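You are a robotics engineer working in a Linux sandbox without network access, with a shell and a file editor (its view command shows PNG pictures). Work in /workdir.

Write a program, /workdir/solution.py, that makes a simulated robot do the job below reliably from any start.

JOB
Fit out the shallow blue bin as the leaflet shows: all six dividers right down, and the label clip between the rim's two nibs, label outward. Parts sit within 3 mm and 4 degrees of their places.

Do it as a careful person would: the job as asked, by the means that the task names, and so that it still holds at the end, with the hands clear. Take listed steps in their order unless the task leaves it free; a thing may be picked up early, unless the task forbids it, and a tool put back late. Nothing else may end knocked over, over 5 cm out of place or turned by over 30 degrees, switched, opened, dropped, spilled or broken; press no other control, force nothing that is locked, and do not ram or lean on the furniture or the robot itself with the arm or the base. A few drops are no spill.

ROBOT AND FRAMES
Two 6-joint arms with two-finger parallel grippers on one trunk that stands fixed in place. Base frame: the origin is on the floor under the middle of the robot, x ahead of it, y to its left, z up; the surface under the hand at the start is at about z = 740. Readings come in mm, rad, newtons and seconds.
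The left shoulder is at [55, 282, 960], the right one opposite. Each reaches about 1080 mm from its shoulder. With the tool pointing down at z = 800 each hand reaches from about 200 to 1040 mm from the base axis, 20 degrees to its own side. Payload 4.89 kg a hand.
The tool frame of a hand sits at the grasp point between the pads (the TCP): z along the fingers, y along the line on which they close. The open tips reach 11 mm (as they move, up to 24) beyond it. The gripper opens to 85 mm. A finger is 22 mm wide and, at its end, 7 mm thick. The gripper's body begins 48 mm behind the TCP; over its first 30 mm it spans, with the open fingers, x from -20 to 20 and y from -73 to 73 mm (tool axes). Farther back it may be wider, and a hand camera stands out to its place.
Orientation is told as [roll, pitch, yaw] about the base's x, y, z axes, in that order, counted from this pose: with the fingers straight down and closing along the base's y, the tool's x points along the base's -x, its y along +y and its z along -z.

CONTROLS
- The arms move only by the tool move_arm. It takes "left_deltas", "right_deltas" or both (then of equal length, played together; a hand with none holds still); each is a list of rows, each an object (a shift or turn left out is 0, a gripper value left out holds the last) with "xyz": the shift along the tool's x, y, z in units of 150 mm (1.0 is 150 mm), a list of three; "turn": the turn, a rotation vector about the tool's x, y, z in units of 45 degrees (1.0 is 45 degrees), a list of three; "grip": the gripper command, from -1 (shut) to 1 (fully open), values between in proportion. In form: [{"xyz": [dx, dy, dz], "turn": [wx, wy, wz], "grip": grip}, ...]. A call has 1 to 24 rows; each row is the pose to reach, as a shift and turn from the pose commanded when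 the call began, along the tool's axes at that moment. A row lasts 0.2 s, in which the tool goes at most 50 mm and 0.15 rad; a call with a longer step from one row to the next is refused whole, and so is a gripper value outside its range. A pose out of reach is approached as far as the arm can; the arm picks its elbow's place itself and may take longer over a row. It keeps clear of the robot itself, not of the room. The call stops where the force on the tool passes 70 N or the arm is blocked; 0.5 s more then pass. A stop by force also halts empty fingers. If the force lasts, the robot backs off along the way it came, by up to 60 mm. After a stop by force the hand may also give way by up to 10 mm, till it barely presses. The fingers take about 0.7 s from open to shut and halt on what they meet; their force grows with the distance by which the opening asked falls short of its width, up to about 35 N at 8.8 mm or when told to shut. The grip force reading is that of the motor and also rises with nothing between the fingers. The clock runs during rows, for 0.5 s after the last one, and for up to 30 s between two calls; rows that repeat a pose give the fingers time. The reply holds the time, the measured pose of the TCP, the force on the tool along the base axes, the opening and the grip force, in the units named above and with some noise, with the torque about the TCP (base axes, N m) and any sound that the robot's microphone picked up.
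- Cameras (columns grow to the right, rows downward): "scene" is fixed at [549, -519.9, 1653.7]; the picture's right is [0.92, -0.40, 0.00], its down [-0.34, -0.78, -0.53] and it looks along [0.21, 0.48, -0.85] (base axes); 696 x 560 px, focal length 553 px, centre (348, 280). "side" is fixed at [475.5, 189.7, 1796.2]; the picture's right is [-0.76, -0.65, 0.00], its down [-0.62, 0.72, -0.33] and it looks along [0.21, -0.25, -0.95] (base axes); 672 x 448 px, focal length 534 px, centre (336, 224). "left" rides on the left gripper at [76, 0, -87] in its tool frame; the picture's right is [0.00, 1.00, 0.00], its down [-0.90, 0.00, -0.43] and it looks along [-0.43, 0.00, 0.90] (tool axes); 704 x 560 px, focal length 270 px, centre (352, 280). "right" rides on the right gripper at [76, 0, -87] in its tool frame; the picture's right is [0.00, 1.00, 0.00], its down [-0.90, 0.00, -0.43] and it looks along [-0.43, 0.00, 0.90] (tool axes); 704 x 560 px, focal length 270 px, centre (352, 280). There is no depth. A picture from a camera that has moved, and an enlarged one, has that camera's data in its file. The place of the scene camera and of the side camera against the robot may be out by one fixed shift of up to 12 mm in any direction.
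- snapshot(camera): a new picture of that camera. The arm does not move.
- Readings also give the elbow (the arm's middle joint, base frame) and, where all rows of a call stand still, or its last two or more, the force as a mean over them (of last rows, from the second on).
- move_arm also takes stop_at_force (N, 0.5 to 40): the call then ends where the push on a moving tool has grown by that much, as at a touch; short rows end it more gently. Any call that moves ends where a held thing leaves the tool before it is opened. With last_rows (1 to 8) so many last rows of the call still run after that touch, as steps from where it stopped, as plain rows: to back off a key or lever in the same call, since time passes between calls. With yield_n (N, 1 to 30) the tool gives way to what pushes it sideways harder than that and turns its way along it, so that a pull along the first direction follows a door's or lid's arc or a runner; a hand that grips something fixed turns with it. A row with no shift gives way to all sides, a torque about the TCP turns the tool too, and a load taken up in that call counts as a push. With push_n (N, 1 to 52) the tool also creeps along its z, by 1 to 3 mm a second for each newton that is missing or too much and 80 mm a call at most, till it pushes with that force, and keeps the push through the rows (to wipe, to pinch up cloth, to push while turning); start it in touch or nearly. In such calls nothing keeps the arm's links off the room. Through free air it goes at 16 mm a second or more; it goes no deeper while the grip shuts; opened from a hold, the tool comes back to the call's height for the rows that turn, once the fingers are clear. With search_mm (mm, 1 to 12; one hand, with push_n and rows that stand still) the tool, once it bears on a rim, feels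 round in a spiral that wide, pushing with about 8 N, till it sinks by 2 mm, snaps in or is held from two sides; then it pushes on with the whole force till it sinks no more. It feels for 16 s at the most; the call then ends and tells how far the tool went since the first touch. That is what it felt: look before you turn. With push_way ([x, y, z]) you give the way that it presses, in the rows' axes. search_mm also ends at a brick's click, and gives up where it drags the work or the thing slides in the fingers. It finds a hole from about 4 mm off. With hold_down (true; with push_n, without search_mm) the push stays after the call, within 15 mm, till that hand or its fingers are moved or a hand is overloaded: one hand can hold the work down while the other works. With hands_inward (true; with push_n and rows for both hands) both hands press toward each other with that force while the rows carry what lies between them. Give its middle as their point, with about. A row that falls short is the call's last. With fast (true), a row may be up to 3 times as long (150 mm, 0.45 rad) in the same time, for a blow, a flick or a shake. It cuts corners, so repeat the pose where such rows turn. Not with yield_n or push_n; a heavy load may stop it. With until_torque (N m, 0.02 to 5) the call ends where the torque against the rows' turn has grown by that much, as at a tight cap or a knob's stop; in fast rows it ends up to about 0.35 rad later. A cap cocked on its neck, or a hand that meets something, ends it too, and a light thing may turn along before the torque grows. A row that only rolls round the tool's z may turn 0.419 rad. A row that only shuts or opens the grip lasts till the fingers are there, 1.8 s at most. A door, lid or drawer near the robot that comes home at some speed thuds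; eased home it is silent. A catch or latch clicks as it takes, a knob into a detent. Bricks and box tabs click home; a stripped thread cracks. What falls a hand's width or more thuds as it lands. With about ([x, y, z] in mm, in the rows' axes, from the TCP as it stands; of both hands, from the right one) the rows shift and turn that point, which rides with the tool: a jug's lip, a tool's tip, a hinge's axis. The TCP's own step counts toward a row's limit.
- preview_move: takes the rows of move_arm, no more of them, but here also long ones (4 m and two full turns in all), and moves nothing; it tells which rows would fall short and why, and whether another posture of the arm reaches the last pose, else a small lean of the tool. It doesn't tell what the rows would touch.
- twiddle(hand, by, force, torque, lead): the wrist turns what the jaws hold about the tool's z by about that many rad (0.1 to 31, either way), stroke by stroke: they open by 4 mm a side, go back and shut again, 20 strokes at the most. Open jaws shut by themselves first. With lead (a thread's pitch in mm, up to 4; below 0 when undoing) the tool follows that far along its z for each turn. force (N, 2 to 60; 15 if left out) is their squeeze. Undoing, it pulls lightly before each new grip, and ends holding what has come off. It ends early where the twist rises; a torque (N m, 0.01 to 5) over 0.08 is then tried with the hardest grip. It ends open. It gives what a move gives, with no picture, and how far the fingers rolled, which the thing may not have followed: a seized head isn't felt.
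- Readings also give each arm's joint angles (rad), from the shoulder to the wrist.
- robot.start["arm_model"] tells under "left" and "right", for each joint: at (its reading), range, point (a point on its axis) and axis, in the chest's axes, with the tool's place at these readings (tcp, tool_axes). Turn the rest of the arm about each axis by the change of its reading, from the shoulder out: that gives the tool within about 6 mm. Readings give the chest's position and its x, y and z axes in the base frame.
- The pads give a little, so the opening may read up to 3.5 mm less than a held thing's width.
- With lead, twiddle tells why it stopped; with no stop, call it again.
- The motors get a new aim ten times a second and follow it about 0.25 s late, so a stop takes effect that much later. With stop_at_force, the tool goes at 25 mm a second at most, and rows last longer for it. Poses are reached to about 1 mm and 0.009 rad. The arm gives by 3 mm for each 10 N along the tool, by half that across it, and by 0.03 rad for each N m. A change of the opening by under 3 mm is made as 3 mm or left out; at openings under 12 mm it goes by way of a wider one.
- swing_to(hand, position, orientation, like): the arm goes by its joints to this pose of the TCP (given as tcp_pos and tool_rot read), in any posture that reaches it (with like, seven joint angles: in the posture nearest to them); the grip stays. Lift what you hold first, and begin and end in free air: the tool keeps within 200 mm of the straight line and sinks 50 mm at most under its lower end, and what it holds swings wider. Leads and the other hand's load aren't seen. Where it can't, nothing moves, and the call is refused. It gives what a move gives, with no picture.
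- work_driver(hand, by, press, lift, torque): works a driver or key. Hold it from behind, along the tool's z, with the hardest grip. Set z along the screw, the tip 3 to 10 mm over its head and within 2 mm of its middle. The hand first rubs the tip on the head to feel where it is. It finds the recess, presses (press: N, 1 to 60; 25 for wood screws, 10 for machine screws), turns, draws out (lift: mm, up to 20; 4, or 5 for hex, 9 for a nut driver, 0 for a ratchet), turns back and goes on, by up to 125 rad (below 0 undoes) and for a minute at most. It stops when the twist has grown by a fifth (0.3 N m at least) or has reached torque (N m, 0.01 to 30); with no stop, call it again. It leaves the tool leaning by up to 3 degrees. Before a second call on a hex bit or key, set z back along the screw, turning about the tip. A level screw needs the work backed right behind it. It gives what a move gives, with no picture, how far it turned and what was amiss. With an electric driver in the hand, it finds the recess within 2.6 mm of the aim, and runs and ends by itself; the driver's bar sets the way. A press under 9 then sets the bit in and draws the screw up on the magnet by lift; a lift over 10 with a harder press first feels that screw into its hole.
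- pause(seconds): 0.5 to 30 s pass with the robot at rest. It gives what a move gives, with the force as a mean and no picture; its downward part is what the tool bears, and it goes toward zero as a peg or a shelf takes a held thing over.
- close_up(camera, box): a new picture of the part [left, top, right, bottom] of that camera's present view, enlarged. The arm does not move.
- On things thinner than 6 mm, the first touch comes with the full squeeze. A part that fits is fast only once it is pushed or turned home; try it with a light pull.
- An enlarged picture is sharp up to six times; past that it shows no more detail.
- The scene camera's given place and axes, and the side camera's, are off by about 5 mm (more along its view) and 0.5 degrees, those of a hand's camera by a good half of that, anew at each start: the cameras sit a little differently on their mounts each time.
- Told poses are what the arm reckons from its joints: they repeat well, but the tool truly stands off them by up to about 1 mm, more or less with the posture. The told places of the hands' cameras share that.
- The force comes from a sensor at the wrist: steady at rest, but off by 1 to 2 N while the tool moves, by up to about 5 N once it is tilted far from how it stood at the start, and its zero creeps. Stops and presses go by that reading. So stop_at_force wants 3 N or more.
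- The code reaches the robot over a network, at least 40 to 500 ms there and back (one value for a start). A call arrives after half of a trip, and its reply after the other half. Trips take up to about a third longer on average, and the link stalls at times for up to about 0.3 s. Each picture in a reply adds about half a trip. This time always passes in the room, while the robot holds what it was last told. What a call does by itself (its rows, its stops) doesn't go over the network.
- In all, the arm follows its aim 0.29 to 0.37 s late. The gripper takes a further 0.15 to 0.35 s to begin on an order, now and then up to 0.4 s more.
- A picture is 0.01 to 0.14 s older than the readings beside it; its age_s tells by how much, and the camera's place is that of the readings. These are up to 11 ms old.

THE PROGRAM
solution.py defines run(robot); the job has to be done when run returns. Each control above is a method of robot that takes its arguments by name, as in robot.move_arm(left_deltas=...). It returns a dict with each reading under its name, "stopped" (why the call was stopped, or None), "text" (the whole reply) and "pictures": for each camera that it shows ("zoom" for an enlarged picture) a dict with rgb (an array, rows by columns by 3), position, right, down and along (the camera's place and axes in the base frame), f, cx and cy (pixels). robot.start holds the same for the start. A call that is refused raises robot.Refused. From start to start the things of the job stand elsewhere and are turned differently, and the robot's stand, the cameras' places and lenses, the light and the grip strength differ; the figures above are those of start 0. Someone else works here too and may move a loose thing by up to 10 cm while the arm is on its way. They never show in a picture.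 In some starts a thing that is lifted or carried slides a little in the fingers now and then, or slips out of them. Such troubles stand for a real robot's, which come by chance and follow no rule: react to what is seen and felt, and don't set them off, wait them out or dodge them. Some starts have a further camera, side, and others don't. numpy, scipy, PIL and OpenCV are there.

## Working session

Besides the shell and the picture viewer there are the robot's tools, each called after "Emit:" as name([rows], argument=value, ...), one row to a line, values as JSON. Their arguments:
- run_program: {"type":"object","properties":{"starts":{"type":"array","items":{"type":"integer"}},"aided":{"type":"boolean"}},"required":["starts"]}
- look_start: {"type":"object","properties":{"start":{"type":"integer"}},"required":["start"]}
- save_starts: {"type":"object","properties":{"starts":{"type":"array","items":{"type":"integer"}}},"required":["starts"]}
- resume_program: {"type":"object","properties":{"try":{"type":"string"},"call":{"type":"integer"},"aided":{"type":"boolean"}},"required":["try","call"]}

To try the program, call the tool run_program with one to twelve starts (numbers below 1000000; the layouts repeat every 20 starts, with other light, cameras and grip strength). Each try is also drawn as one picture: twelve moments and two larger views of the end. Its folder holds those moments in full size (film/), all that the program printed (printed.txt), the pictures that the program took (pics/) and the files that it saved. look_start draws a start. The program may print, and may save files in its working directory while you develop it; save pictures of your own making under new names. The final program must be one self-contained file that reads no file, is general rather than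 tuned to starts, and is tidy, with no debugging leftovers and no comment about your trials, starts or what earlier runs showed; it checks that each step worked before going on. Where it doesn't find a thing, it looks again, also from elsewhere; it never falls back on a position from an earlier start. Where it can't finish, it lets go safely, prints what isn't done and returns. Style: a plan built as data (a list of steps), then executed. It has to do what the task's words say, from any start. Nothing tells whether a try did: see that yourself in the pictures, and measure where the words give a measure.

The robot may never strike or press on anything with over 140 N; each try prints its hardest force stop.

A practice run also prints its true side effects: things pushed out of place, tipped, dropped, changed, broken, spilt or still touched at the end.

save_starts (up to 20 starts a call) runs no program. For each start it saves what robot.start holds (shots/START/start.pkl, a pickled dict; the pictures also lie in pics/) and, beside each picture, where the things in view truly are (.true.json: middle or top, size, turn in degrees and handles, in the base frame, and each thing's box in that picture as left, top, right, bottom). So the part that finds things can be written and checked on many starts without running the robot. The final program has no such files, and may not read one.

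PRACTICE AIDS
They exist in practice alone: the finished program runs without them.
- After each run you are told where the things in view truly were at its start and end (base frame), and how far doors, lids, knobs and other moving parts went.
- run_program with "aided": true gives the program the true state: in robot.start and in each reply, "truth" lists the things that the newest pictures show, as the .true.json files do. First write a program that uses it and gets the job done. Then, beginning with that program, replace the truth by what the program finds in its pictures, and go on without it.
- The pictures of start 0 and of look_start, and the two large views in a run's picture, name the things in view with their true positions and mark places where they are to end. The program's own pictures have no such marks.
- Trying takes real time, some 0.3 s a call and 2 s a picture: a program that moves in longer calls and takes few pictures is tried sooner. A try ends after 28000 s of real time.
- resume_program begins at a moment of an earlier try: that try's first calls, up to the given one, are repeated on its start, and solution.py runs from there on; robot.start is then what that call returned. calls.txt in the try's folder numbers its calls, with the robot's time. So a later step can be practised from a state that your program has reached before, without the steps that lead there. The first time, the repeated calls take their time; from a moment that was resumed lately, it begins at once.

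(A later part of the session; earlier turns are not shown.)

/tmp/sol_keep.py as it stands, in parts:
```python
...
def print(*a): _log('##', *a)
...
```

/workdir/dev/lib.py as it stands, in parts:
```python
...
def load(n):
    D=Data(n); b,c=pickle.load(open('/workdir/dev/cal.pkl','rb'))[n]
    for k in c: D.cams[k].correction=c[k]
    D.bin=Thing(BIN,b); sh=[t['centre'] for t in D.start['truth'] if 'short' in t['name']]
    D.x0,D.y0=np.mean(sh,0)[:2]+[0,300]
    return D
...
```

Emit:
run_program(starts=[188,189,190,191,192,193,194,195,196,197,198,199], aided=false)

```text
start 188: the program ran to its end; ended at 494 s after 228 calls; force stops 0; side effects: none; picture: runs/025_start188/film.png
truly, at the start (base frame, mm): shallow kitting bin middle [642.0, -40.0, 778.0], turned -27.0 degrees; long divider middle [674.0, 270.0, 770.0], turned 0.0 degrees; long divider middle [739.0, 170.0, 770.0], turned 10.0 degrees; short divider middle [660.0, -275.0, 774.0], turned 0.0 degrees; short divider middle [660.0, -325.0, 774.0], turned 0.0 degrees; short divider middle [660.0, -375.0, 774.0], turned 0.0 degrees; short divider middle [660.0, -425.0, 774.0], turned 0.0 degrees; label clip middle [525.0, 182.0, 756.0], turned -18.0 degrees
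truly, at the end (base frame, mm): shallow kitting bin middle [643.0, -40.0, 778.0], turned -27.0 degrees; long divider middle [629.0, -68.0, 774.0], turned -27.0 degrees; long divider middle [657.0, -13.0, 774.0], turned -27.0 degrees; short divider middle [567.0, -2.0, 774.0], turned 63.0 degrees; short divider middle [617.0, -28.0, 774.0], turned 63.0 degrees; short divider middle [668.0, -54.0, 774.0], turned 63.0 degrees; short divider middle [719.0, -80.0, 774.0], turned 63.0 degrees; label clip middle [599.0, -126.0, 799.0], turned -27.0 degrees
The bin is fitted out.

start 189: the program ran to its end; ended at 446 s after 226 calls; force stops 0; side effects: none; picture: runs/025_start189/film.png
truly, at the start (base frame, mm): shallow kitting bin middle [708.0, 66.0, 778.0], turned -18.0 degrees; long divider middle [710.0, 348.0, 774.0], turned 0.0 degrees; long divider middle [712.0, 246.0, 770.0], turned 1.0 degrees; short divider middle [710.0, -175.0, 774.0], turned 0.0 degrees; short divider middle [710.0, -225.0, 774.0], turned 0.0 degrees; short divider middle [710.0, -275.0, 774.0], turned 0.0 degrees; short divider middle [710.0, -325.0, 774.0], turned 0.0 degrees; label clip middle [551.0, 296.0, 756.0], turned 99.0 degrees
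truly, at the end (base frame, mm): shallow kitting bin middle [709.0, 65.0, 778.0], turned -18.0 degrees; long divider middle [718.0, 95.0, 774.0], turned -18.0 degrees; long divider middle [699.0, 35.0, 774.0], turned -18.0 degrees; short divider middle [628.0, 91.0, 774.0], turned 72.0 degrees; short divider middle [681.0, 73.0, 774.0], turned 72.0 degrees; short divider middle [736.0, 56.0, 774.0], turned 72.0 degrees; short divider middle [789.0, 38.0, 774.0], turned 72.0 degrees; label clip middle [679.0, -26.0, 799.0], turned -18.0 degrees
The bin is fitted out.

start 190: the program ran to its end; ended at 560 s after 226 calls; force stops 0; side effects: none; picture: runs/025_start190/film.png
truly, at the start (base frame, mm): shallow kitting bin middle [808.0, 21.0, 778.0], turned 115.0 degrees; long divider middle [760.0, 298.0, 774.0], turned 0.0 degrees; long divider middle [773.0, 219.0, 770.0], turned 0.0 degrees; short divider middle [760.0, -225.0, 774.0], turned 0.0 degrees; short divider middle [760.0, -275.0, 774.0], turned 0.0 degrees; short divider middle [760.0, -325.0, 774.0], turned 0.0 degrees; short divider middle [760.0, -375.0, 774.0], turned 0.0 degrees; label clip middle [732.0, 364.0, 756.0], turned -145.0 degrees
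truly, at the end (base frame, mm): shallow kitting bin middle [809.0, 21.0, 778.0], turned 115.0 degrees; long divider middle [837.0, 35.0, 774.0], turned -65.0 degrees; long divider middle [781.0, 8.0, 774.0], turned -65.0 degrees; short divider middle [846.0, -55.0, 774.0], turned 25.0 degrees; short divider middle [821.0, -4.0, 774.0], turned 25.0 degrees; short divider middle [797.0, 47.0, 774.0], turned 25.0 degrees; short divider middle [772.0, 98.0, 774.0], turned 25.0 degrees; label clip middle [896.0, 62.0, 799.0], turned 116.0 degrees
The bin is fitted out.

start 191: the program ran to its end; ended at 429 s after 227 calls; force stops 0; side effects: none; picture: runs/025_start191/film.png
truly, at the start (base frame, mm): shallow kitting bin middle [847.0, 144.0, 778.0], turned 121.0 degrees; long divider middle [796.0, 482.0, 770.0], turned -9.0 degrees; long divider middle [810.0, 392.0, 774.0], turned 0.0 degrees; short divider middle [810.0, -75.0, 774.0], turned 0.0 degrees; short divider middle [810.0, -125.0, 774.0], turned 0.0 degrees; short divider middle [810.0, -175.0, 774.0], turned 0.0 degrees; short divider middle [810.0, -225.0, 774.0], turned 0.0 degrees; label clip middle [877.0, 581.0, 756.0], turned -180.0 degrees
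truly, at the end (base frame, mm): shallow kitting bin middle [848.0, 145.0, 778.0], turned 121.0 degrees; long divider middle [822.0, 129.0, 774.0], turned -59.0 degrees; long divider middle [875.0, 161.0, 774.0], turned -59.0 degrees; short divider middle [893.0, 72.0, 774.0], turned 32.0 degrees; short divider middle [863.0, 121.0, 774.0], turned 32.0 degrees; short divider middle [833.0, 169.0, 774.0], turned 32.0 degrees; short divider middle [804.0, 218.0, 774.0], turned 32.0 degrees; label clip middle [931.0, 195.0, 799.0], turned 121.0 degrees
The bin is fitted out.

start 192: the program ran to its end; ended at 564 s after 271 calls; force stops 0; side effects: none; picture: runs/025_start192/film.png
truly, at the start (base frame, mm): shallow kitting bin middle [892.0, 115.0, 778.0], turned -96.0 degrees; long divider middle [860.0, 398.0, 774.0], turned 0.0 degrees; long divider middle [841.0, 294.0, 770.0], turned -1.0 degrees; short divider middle [860.0, -125.0, 774.0], turned 0.0 degrees; short divider middle [860.0, -175.0, 774.0], turned 0.0 degrees; short divider middle [860.0, -225.0, 774.0], turned 0.0 degrees; short divider middle [860.0, -275.0, 774.0], turned 0.0 degrees; label clip middle [812.0, 547.0, 756.0], turned -48.0 degrees
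truly, at the end (base frame, mm): shallow kitting bin middle [862.0, 85.0, 778.0], turned -84.0 degrees; long divider middle [831.0, 82.0, 774.0], turned 96.0 degrees; long divider middle [893.0, 88.0, 774.0], turned -84.0 degrees; short divider middle [853.0, 170.0, 774.0], turned 6.0 degrees; short divider middle [859.0, 114.0, 774.0], turned 6.0 degrees; short divider middle [865.0, 57.0, 774.0], turned 6.0 degrees; short divider middle [871.0, 1.0, 774.0], turned 6.0 degrees; label clip middle [766.0, 74.0, 799.0], turned -84.0 degrees
fit label clip: the label clip is not where it was seen
The bin is fitted out.

start 193: the program ran to its end; ended at 473 s after 228 calls; force stops 0; side effects: none; picture: runs/025_start193/film.png
truly, at the start (base frame, mm): shallow kitting bin middle [815.0, 34.0, 778.0], turned 162.0 degrees; long divider middle [926.0, 325.0, 770.0], turned -13.0 degrees; long divider middle [814.0, 212.0, 770.0], turned 4.0 degrees; short divider middle [810.0, -225.0, 774.0], turned 0.0 degrees; short divider middle [810.0, -275.0, 774.0], turned 0.0 degrees; short divider middle [810.0, -325.0, 774.0], turned 0.0 degrees; short divider middle [810.0, -375.0, 774.0], turned 0.0 degrees; label clip middle [805.0, 464.0, 756.0], turned -111.0 degrees
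truly, at the end (base frame, mm): shallow kitting bin middle [816.0, 33.0, 778.0], turned 162.0 degrees; long divider middle [806.0, 3.0, 774.0], turned -18.0 degrees; long divider middle [825.0, 62.0, 774.0], turned -18.0 degrees; short divider middle [897.0, 7.0, 774.0], turned -108.0 degrees; short divider middle [843.0, 24.0, 774.0], turned 72.0 degrees; short divider middle [788.0, 41.0, 774.0], turned 72.0 degrees; short divider middle [734.0, 59.0, 774.0], turned 72.0 degrees; label clip middle [845.0, 124.0, 799.0], turned 162.0 degrees
The bin is fitted out.

start 194: the program ran to its end; ended at 633 s after 280 calls; force stops 0; side effects: none; picture: runs/025_start194/film.png
truly, at the start (base frame, mm): shallow kitting bin middle [713.0, -23.0, 778.0], turned 106.0 degrees; long divider middle [766.0, 248.0, 774.0], turned 0.0 degrees; long divider middle [747.0, 170.0, 770.0], turned 1.0 degrees; short divider middle [760.0, -275.0, 774.0], turned 0.0 degrees; short divider middle [760.0, -325.0, 774.0], turned 0.0 degrees; short divider middle [760.0, -375.0, 774.0], turned 0.0 degrees; short divider middle [760.0, -425.0, 774.0], turned 0.0 degrees; label clip middle [672.0, 316.0, 756.0], turned 84.0 degrees
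truly, at the end (base frame, mm): shallow kitting bin middle [714.0, -23.0, 778.0], turned 106.0 degrees; long divider middle [744.0, -14.0, 774.0], turned -74.0 degrees; long divider middle [684.0, -32.0, 774.0], turned -74.0 degrees; short divider middle [690.0, 58.0, 774.0], turned -164.0 degrees; short divider middle [737.0, -105.0, 774.0], turned 16.0 degrees; short divider middle [722.0, -50.0, 774.0], turned 16.0 degrees; short divider middle [706.0, 4.0, 774.0], turned 16.0 degrees; label clip middle [806.0, 3.0, 799.0], turned 107.0 degrees
fit long divider 2: the long divider did not enter its place
fit short divider 1: the short divider slipped out of the fingers
fit short divider 4: the short divider lay where no hand could grip it
The bin is fitted out.

start 195: the program ran to its end; ended at 520 s after 250 calls; force stops 0; side effects: none; picture: runs/025_start195/film.png
truly, at the start (base frame, mm): shallow kitting bin middle [656.0, 122.0, 778.0], turned 46.0 degrees; long divider middle [631.0, 356.0, 770.0], turned -7.0 degrees; long divider middle [660.0, 392.0, 774.0], turned 0.0 degrees; short divider middle [660.0, -75.0, 774.0], turned 0.0 degrees; short divider middle [660.0, -125.0, 774.0], turned 0.0 degrees; short divider middle [660.0, -175.0, 774.0], turned 0.0 degrees; short divider middle [660.0, -225.0, 774.0], turned 0.0 degrees; label clip middle [558.0, 521.0, 756.0], turned 27.0 degrees
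truly, at the end (base frame, mm): shallow kitting bin middle [643.0, 126.0, 778.0], turned 35.0 degrees; long divider middle [625.0, 151.0, 774.0], turned 35.0 degrees; long divider middle [661.0, 100.0, 774.0], turned 35.0 degrees; short divider middle [574.0, 77.0, 774.0], turned -55.0 degrees; short divider middle [620.0, 110.0, 774.0], turned -55.0 degrees; short divider middle [667.0, 142.0, 774.0], turned -55.0 degrees; short divider middle [713.0, 175.0, 774.0], turned -55.0 degrees; label clip middle [698.0, 47.0, 799.0], turned 35.0 degrees
The bin is fitted out.

start 196: the program ran to its end; ended at 616 s after 261 calls; force stops 0; side effects: none; picture: runs/025_start196/film.png
truly, at the start (base frame, mm): shallow kitting bin middle [803.0, 130.0, 778.0], turned -78.0 degrees; long divider middle [759.0, 484.0, 770.0], turned 15.0 degrees; long divider middle [879.0, 329.0, 770.0], turned 3.0 degrees; short divider middle [810.0, -75.0, 774.0], turned 0.0 degrees; short divider middle [810.0, -125.0, 774.0], turned 0.0 degrees; short divider middle [810.0, -175.0, 774.0], turned 0.0 degrees; short divider middle [810.0, -225.0, 774.0], turned 0.0 degrees; label clip middle [741.0, 564.0, 756.0], turned 91.0 degrees
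truly, at the end (base frame, mm): shallow kitting bin middle [805.0, 130.0, 778.0], turned -78.0 degrees; long divider middle [775.0, 124.0, 774.0], turned -78.0 degrees; long divider middle [836.0, 136.0, 774.0], turned -78.0 degrees; short divider middle [788.0, 213.0, 774.0], turned 12.0 degrees; short divider middle [799.0, 158.0, 774.0], turned 12.0 degrees; short divider middle [811.0, 103.0, 774.0], turned -168.0 degrees; short divider middle [822.0, 47.0, 774.0], turned 12.0 degrees; label clip middle [711.0, 110.0, 799.0], turned -78.0 degrees
fit long divider 2: the long divider slipped out of the fingers
fit short divider 1: the short divider did not go right down
The bin is fitted out.

start 197: the program ran to its end; ended at 712 s after 332 calls; force stops 0; side effects: none; picture: runs/025_start197/film.png
truly, at the start (base frame, mm): shallow kitting bin middle [825.0, 32.0, 778.0], turned 80.0 degrees; long divider middle [810.0, 298.0, 774.0], turned 0.0 degrees; long divider middle [810.0, 242.0, 774.0], turned 0.0 degrees; short divider middle [810.0, -225.0, 774.0], turned 0.0 degrees; short divider middle [810.0, -275.0, 774.0], turned 0.0 degrees; short divider middle [810.0, -325.0, 774.0], turned 0.0 degrees; short divider middle [810.0, -375.0, 774.0], turned 0.0 degrees; label clip middle [796.0, 396.0, 756.0], turned -73.0 degrees
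truly, at the end (base frame, mm): shallow kitting bin middle [828.0, 32.0, 778.0], turned 104.0 degrees; long divider middle [799.0, 25.0, 774.0], turned 104.0 degrees; long divider middle [859.0, 39.0, 774.0], turned -76.0 degrees; short divider middle [849.0, -51.0, 774.0], turned 14.0 degrees; short divider middle [836.0, 4.0, 774.0], turned 13.0 degrees; short divider middle [823.0, 60.0, 774.0], turned -166.0 degrees; short divider middle [809.0, 115.0, 774.0], turned -166.0 degrees; label clip middle [922.0, 53.0, 799.0], turned 104.0 degrees
fit long divider 2: the long divider slipped out of the fingers
fit short divider 4: the short divider slipped out of the fingers
fit short divider 4: the short divider lay where no hand could grip it
fit short divider 4: the short divider lay where no hand could grip it
fit short divider 4: the short divider lay where no hand could grip it
The bin is fitted out.

start 198: the program ran to its end; ended at 579 s after 276 calls; force stops 0; side effects: none; picture: runs/025_start198/film.png
truly, at the start (base frame, mm): shallow kitting bin middle [734.0, -77.0, 778.0], turned 89.0 degrees; long divider middle [674.0, 144.0, 770.0], turned -1.0 degrees; long divider middle [710.0, 192.0, 774.0], turned 0.0 degrees; short divider middle [710.0, -275.0, 774.0], turned 0.0 degrees; short divider middle [710.0, -325.0, 774.0], turned 0.0 degrees; short divider middle [710.0, -375.0, 774.0], turned 0.0 degrees; short divider middle [710.0, -425.0, 774.0], turned 0.0 degrees; label clip middle [794.0, 356.0, 756.0], turned 114.0 degrees
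truly, at the end (base frame, mm): shallow kitting bin middle [734.0, -77.0, 778.0], turned 89.0 degrees; long divider middle [765.0, -78.0, 774.0], turned 89.0 degrees; long divider middle [703.0, -76.0, 774.0], turned 89.0 degrees; short divider middle [733.0, -162.0, 774.0], turned -1.0 degrees; short divider middle [734.0, -105.0, 774.0], turned -1.0 degrees; short divider middle [736.0, 9.0, 774.0], turned 179.0 degrees; short divider middle [735.0, -48.0, 774.0], turned -1.0 degrees; label clip middle [830.0, -79.0, 799.0], turned 89.0 degrees
fit long divider 2: the long divider did not go right down
fit short divider 3: the short divider slipped out of the fingers
The bin is fitted out.

start 199: the program ran to its end; ended at 579 s after 242 calls; force stops 0; side effects: none; picture: runs/025_start199/film.png
truly, at the start (base frame, mm): shallow kitting bin middle [691.0, 118.0, 778.0], turned -138.0 degrees; long divider middle [698.0, 435.0, 770.0], turned -5.0 degrees; long divider middle [660.0, 342.0, 774.0], turned 0.0 degrees; short divider middle [660.0, -125.0, 774.0], turned 0.0 degrees; short divider middle [660.0, -175.0, 774.0], turned 0.0 degrees; short divider middle [660.0, -225.0, 774.0], turned 0.0 degrees; short divider middle [660.0, -275.0, 774.0], turned 0.0 degrees; label clip middle [697.0, 541.0, 756.0], turned -155.0 degrees
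truly, at the end (base frame, mm): shallow kitting bin middle [661.0, 88.0, 778.0], turned -138.0 degrees; long divider middle [682.0, 65.0, 774.0], turned 42.0 degrees; long divider middle [640.0, 111.0, 774.0], turned 42.0 degrees; short divider middle [724.0, 144.0, 774.0], turned -48.0 degrees; short divider middle [682.0, 107.0, 774.0], turned -48.0 degrees; short divider middle [640.0, 69.0, 774.0], turned -48.0 degrees; short divider middle [598.0, 30.0, 774.0], turned -48.0 degrees; label clip middle [596.0, 160.0, 799.0], turned -138.0 degrees
The bin is fitted out.
```

```bash
cd /workdir && ls runs/025_start197 runs/025_start197/film | head -40 && cat > /tmp/measure.py <<'EOF'
import numpy as np
# start: (bin at start), (bin at end), 2 long, 4 short, clip  -- x, y, z, yaw from the run's printout
R = {
188: [(642,-40,778,-27),(643,-40,778,-27),(629,-68,774,-27),(657,-13,774,-27),(567,-2,774,63),(617,-28,774,63),(668,-54,774,63),(719,-80,774,63),(599,-126,799,-27)],
189: [(708,66,778,-18),(709,65,778,-18),(718,95,774,-18),(699,35,774,-18),(628,91,774,72),(681,73,774,72),(736,56,774,72),(789,38,774,72),(679,-26,799,-18)],
190: [(808,21,778,115),(809,21,778,115),(837,35,774,-65),(781,8,774,-65),(846,-55,774,25),(821,-4,774,25),(797,47,774,25),(772,98,774,25),(896,62,799,116)],
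191: [(847,144,778,121),(848,145,778,121),(822,129,774,-59),(875,161,774,-59),(893,72,774,32),(863,121,774,32),(833,169,774,32),(804,218,774,32),(931,195,799,121)],
192: [(892,115,778,-96),(862,85,778,-84),(831,82,774,96),(893,88,774,-84),(853,170,774,6),(859,114,774,6),(865,57,774,6),(871,1,774,6),(766,74,799,-84)],
193: [(815,34,778,162),(816,33,778,162),(806,3,774,-18),(825,62,774,-18),(897,7,774,-108),(843,24,774,72),(788,41,774,72),(734,59,774,72),(845,124,799,162)],
194: [(713,-23,778,106),(714,-23,778,106),(744,-14,774,-74),(684,-32,774,-74),(690,58,774,-164),(737,-105,774,16),(722,-50,774,16),(706,4,774,16),(806,3,799,107)],
195: [(656,122,778,46),(643,126,778,35),(625,151,774,35),(661,100,774,35),(574,77,774,-55),(620,110,774,-55),(667,142,774,-55),(713,175,774,-55),(698,47,799,35)],
196: [(803,130,778,-78),(805,130,778,-78),(775,124,774,-78),(836,136,774,-78),(788,213,774,12),(799,158,774,12),(811,103,774,-168),(822,47,774,12),(711,110,799,-78)],
197: [(825,32,778,80),(828,32,778,104),(799,25,774,104),(859,39,774,-76),(849,-51,774,14),(836,4,774,13),(823,60,774,-166),(809,115,774,-166),(922,53,799,104)],
198: [(734,-77,778,89),(734,-77,778,89),(765,-78,774,89),(703,-76,774,89),(733,-162,774,-1),(734,-105,774,-1),(736,9,774,179),(735,-48,774,-1),(830,-79,799,89)],
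199: [(691,118,778,-138),(661,88,778,-138),(682,65,774,42),(640,111,774,42),(724,144,774,-48),(682,107,774,-48),(640,69,774,-48),(598,30,774,-48),(596,160,799,-138)],
}
w = lambda a, p: (a + p/2) % p - p/2
for s, r in R.items():
    r = np.array(r, float); b0, b = r[0], r[1]; a = np.radians(b[3])
    M = np.array([[np.cos(a), np.sin(a)], [-np.sin(a), np.cos(a)]])
    loc = (r[2:, :2] - b[:2]) @ M.T
    L = loc[:2][np.argsort(loc[:2, 1])] - [(0,-30.7),(0,30.7)]
    S = loc[2:6][np.argsort(loc[2:6, 0])] - [(x,0) for x in (-85.2,-28.4,28.4,85.2)]
    C = loc[6] - (0,-96)
    ang = np.r_[w(r[2:4,3]-b[3],180), w(r[4:8,3]-b[3]-90,180), w(r[8,3]-b[3],360)]
    print(s, "worst place %.1f mm" % np.linalg.norm(np.r_[L,S,[C]],axis=1).max(), "worst turn %.0f deg" % abs(ang).max(),
          "z", set(r[2:8,2]), r[8,2], "| bin moved %.0f mm, %.0f deg" % (np.linalg.norm(b[:2]-b0[:2]), abs(w(b[3]-b0[3],360))))
EOF
python /tmp/measure.py; md5sum solution.py
```

```text
runs/025_start197:
calls.txt
film
film.png
pics
printed.txt
solution.py

runs/025_start197/film:
00_0s.png
01_24s.png
02_66s.png
03_93s.png
04_124s.png
05_156s.png
06_224s.png
07_279s.png
08_354s.png
09_440s.png
10_580s.png
11_712s.png
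188 worst place 1.3 mm worst turn 0 deg z {np.float64(774.0)} 799.0 | bin moved 1 mm, 0 deg
189 worst place 1.3 mm worst turn 0 deg z {np.float64(774.0)} 799.0 | bin moved 1 mm, 0 deg
190 worst place 1.6 mm worst turn 1 deg z {np.float64(774.0)} 799.0 | bin moved 1 mm, 0 deg
191 worst place 1.1 mm worst turn 1 deg z {np.float64(774.0)} 799.0 | bin moved 1 mm, 0 deg
192 worst place 1.1 mm worst turn 0 deg z {np.float64(774.0)} 799.0 | bin moved 42 mm, 12 deg
193 worst place 1.3 mm worst turn 0 deg z {np.float64(774.0)} 799.0 | bin moved 1 mm, 0 deg
194 worst place 1.0 mm worst turn 1 deg z {np.float64(774.0)} 799.0 | bin moved 1 mm, 0 deg
195 worst place 0.9 mm worst turn 0 deg z {np.float64(774.0)} 799.0 | bin moved 14 mm, 11 deg
196 worst place 1.0 mm worst turn 0 deg z {np.float64(774.0)} 799.0 | bin moved 2 mm, 0 deg
197 worst place 2.4 mm worst turn 1 deg z {np.float64(774.0)} 799.0 | bin moved 3 mm, 24 deg
198 worst place 1.0 mm worst turn 0 deg z {np.float64(774.0)} 799.0 | bin moved 0 mm, 0 deg
199 worst place 1.1 mm worst turn 0 deg z {np.float64(774.0)} 799.0 | bin moved 42 mm, 0 deg
d6a8dca489fb2eb5ac5450e81ffde52d  solution.py
```

View /workdir/runs/025_start197/film.png

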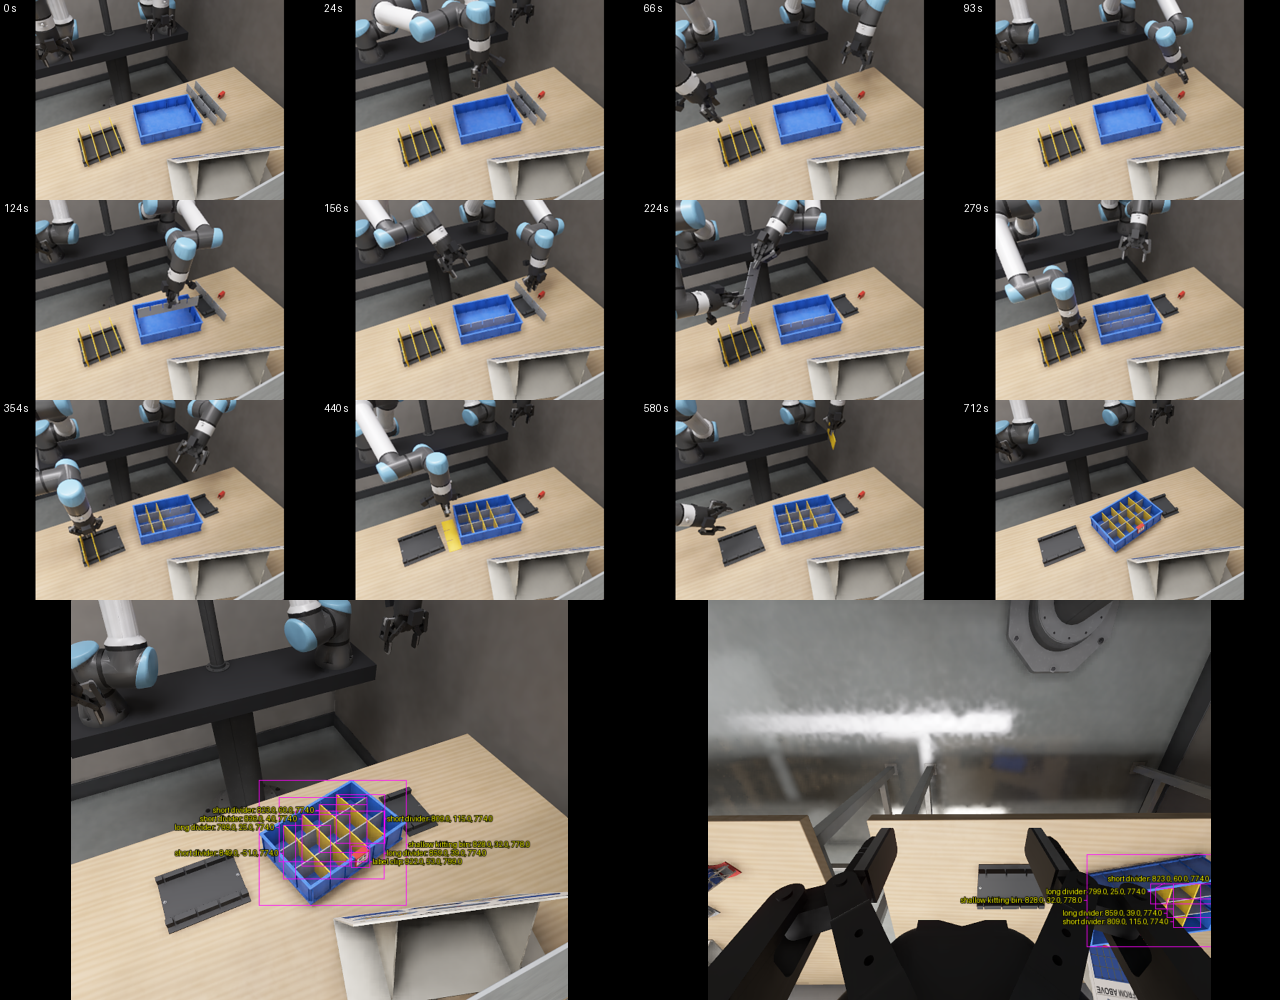

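```bash
cd /workdir && python - <<'EOF'
import glob, json, numpy as np, cv2
clips = {188:(599,-126),189:(679,-26),190:(896,62),191:(931,195),192:(766,74),193:(845,124),194:(806,3),195:(698,47),196:(711,110),197:(922,53),198:(830,-79),199:(596,160)}
yaws = {188:-27,189:-18,190:115,191:121,192:-84,193:162,194:106,195:35,196:-78,197:104,198:89,199:-138}
tiles = []
for s, (x, y) in clips.items():
    files = sorted(f for f in glob.glob(f"runs/025_start{s}/pics/*") if f.endswith((".png", ".jpg")))[-3:]
    best = None
    for f in files:
        try: m = json.load(open(f.rsplit(".",1)[0] + ".json"))
        except Exception as e: print(s, f, e); continue
        if s == 188 and f == files[0]: print(list(m))
        p = np.array([x, y, 803.]) - m["position"]
        a = np.radians(yaws[s]); out = np.array([np.sin(a), -np.cos(a), 0])
        facing = -p @ out / np.linalg.norm(p)
        d = p @ m["along"]; u = m["cx"] + m["f"] * (p @ m["right"]) / d; v = m["cy"] + m["f"] * (p @ m["down"]) / d
        if best is None or facing > best[0]: best = (facing, f, u, v, 45 * m["f"] / d)
    _, f, u, v, r = best
    t = cv2.resize(cv2.getRectSubPix(cv2.imread(f), (int(2*r), int(2*r)), (u, v)), (300, 300), interpolation=cv2.INTER_CUBIC)
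    cv2.putText(t, str(s), (4, 22), 0, 0.7, (0, 255, 0), 2); tiles.append(t)
cv2.imwrite("/tmp/clips_025.png", np.vstack([np.hstack(tiles[k:k+4]) for k in (0, 4, 8)]))
EOF
cmp solution.py runs/025_start199/solution.py && echo "solution.py is the file that ran"
```

```text
['position', 'right', 'down', 'along', 'f', 'cx', 'cy', 'age_s']
solution.py is the file that ran
```

View /tmp/clips_025.png

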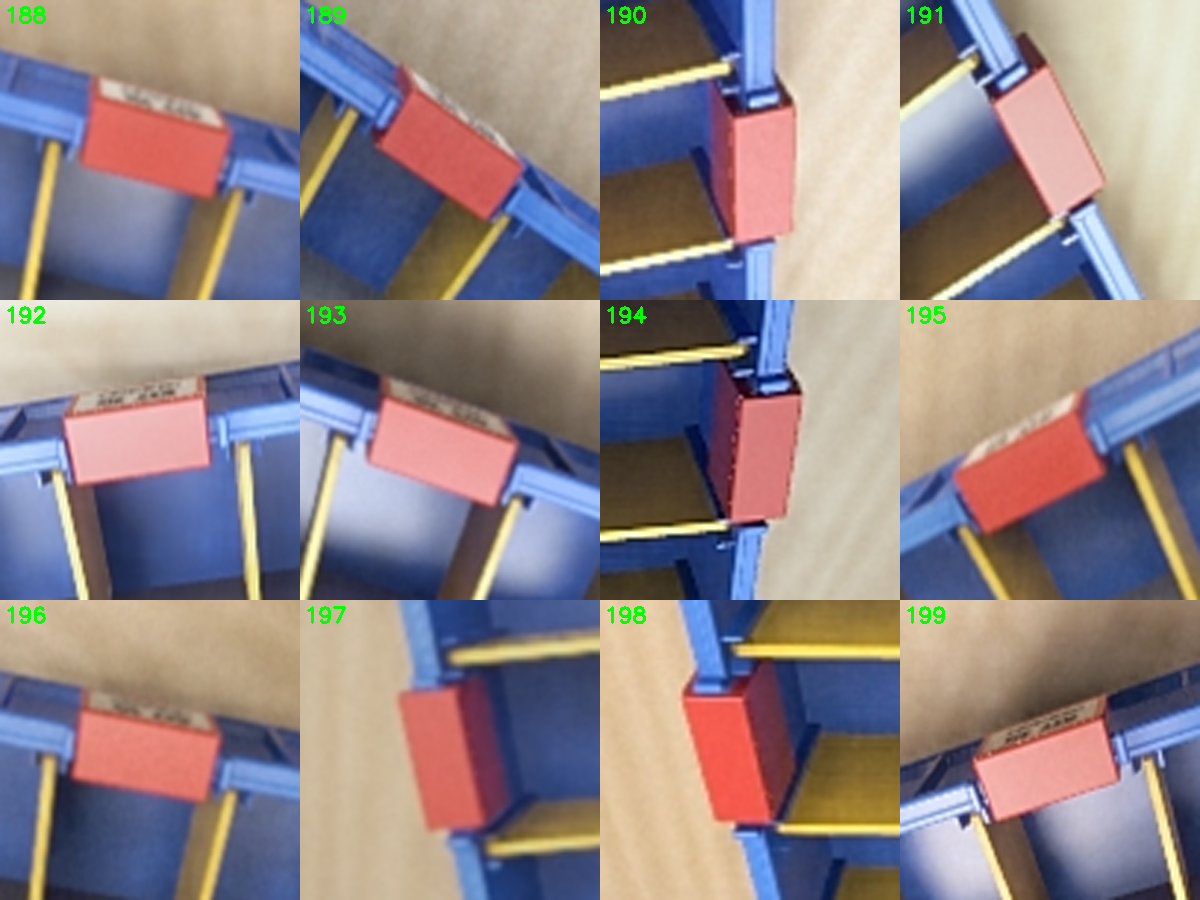

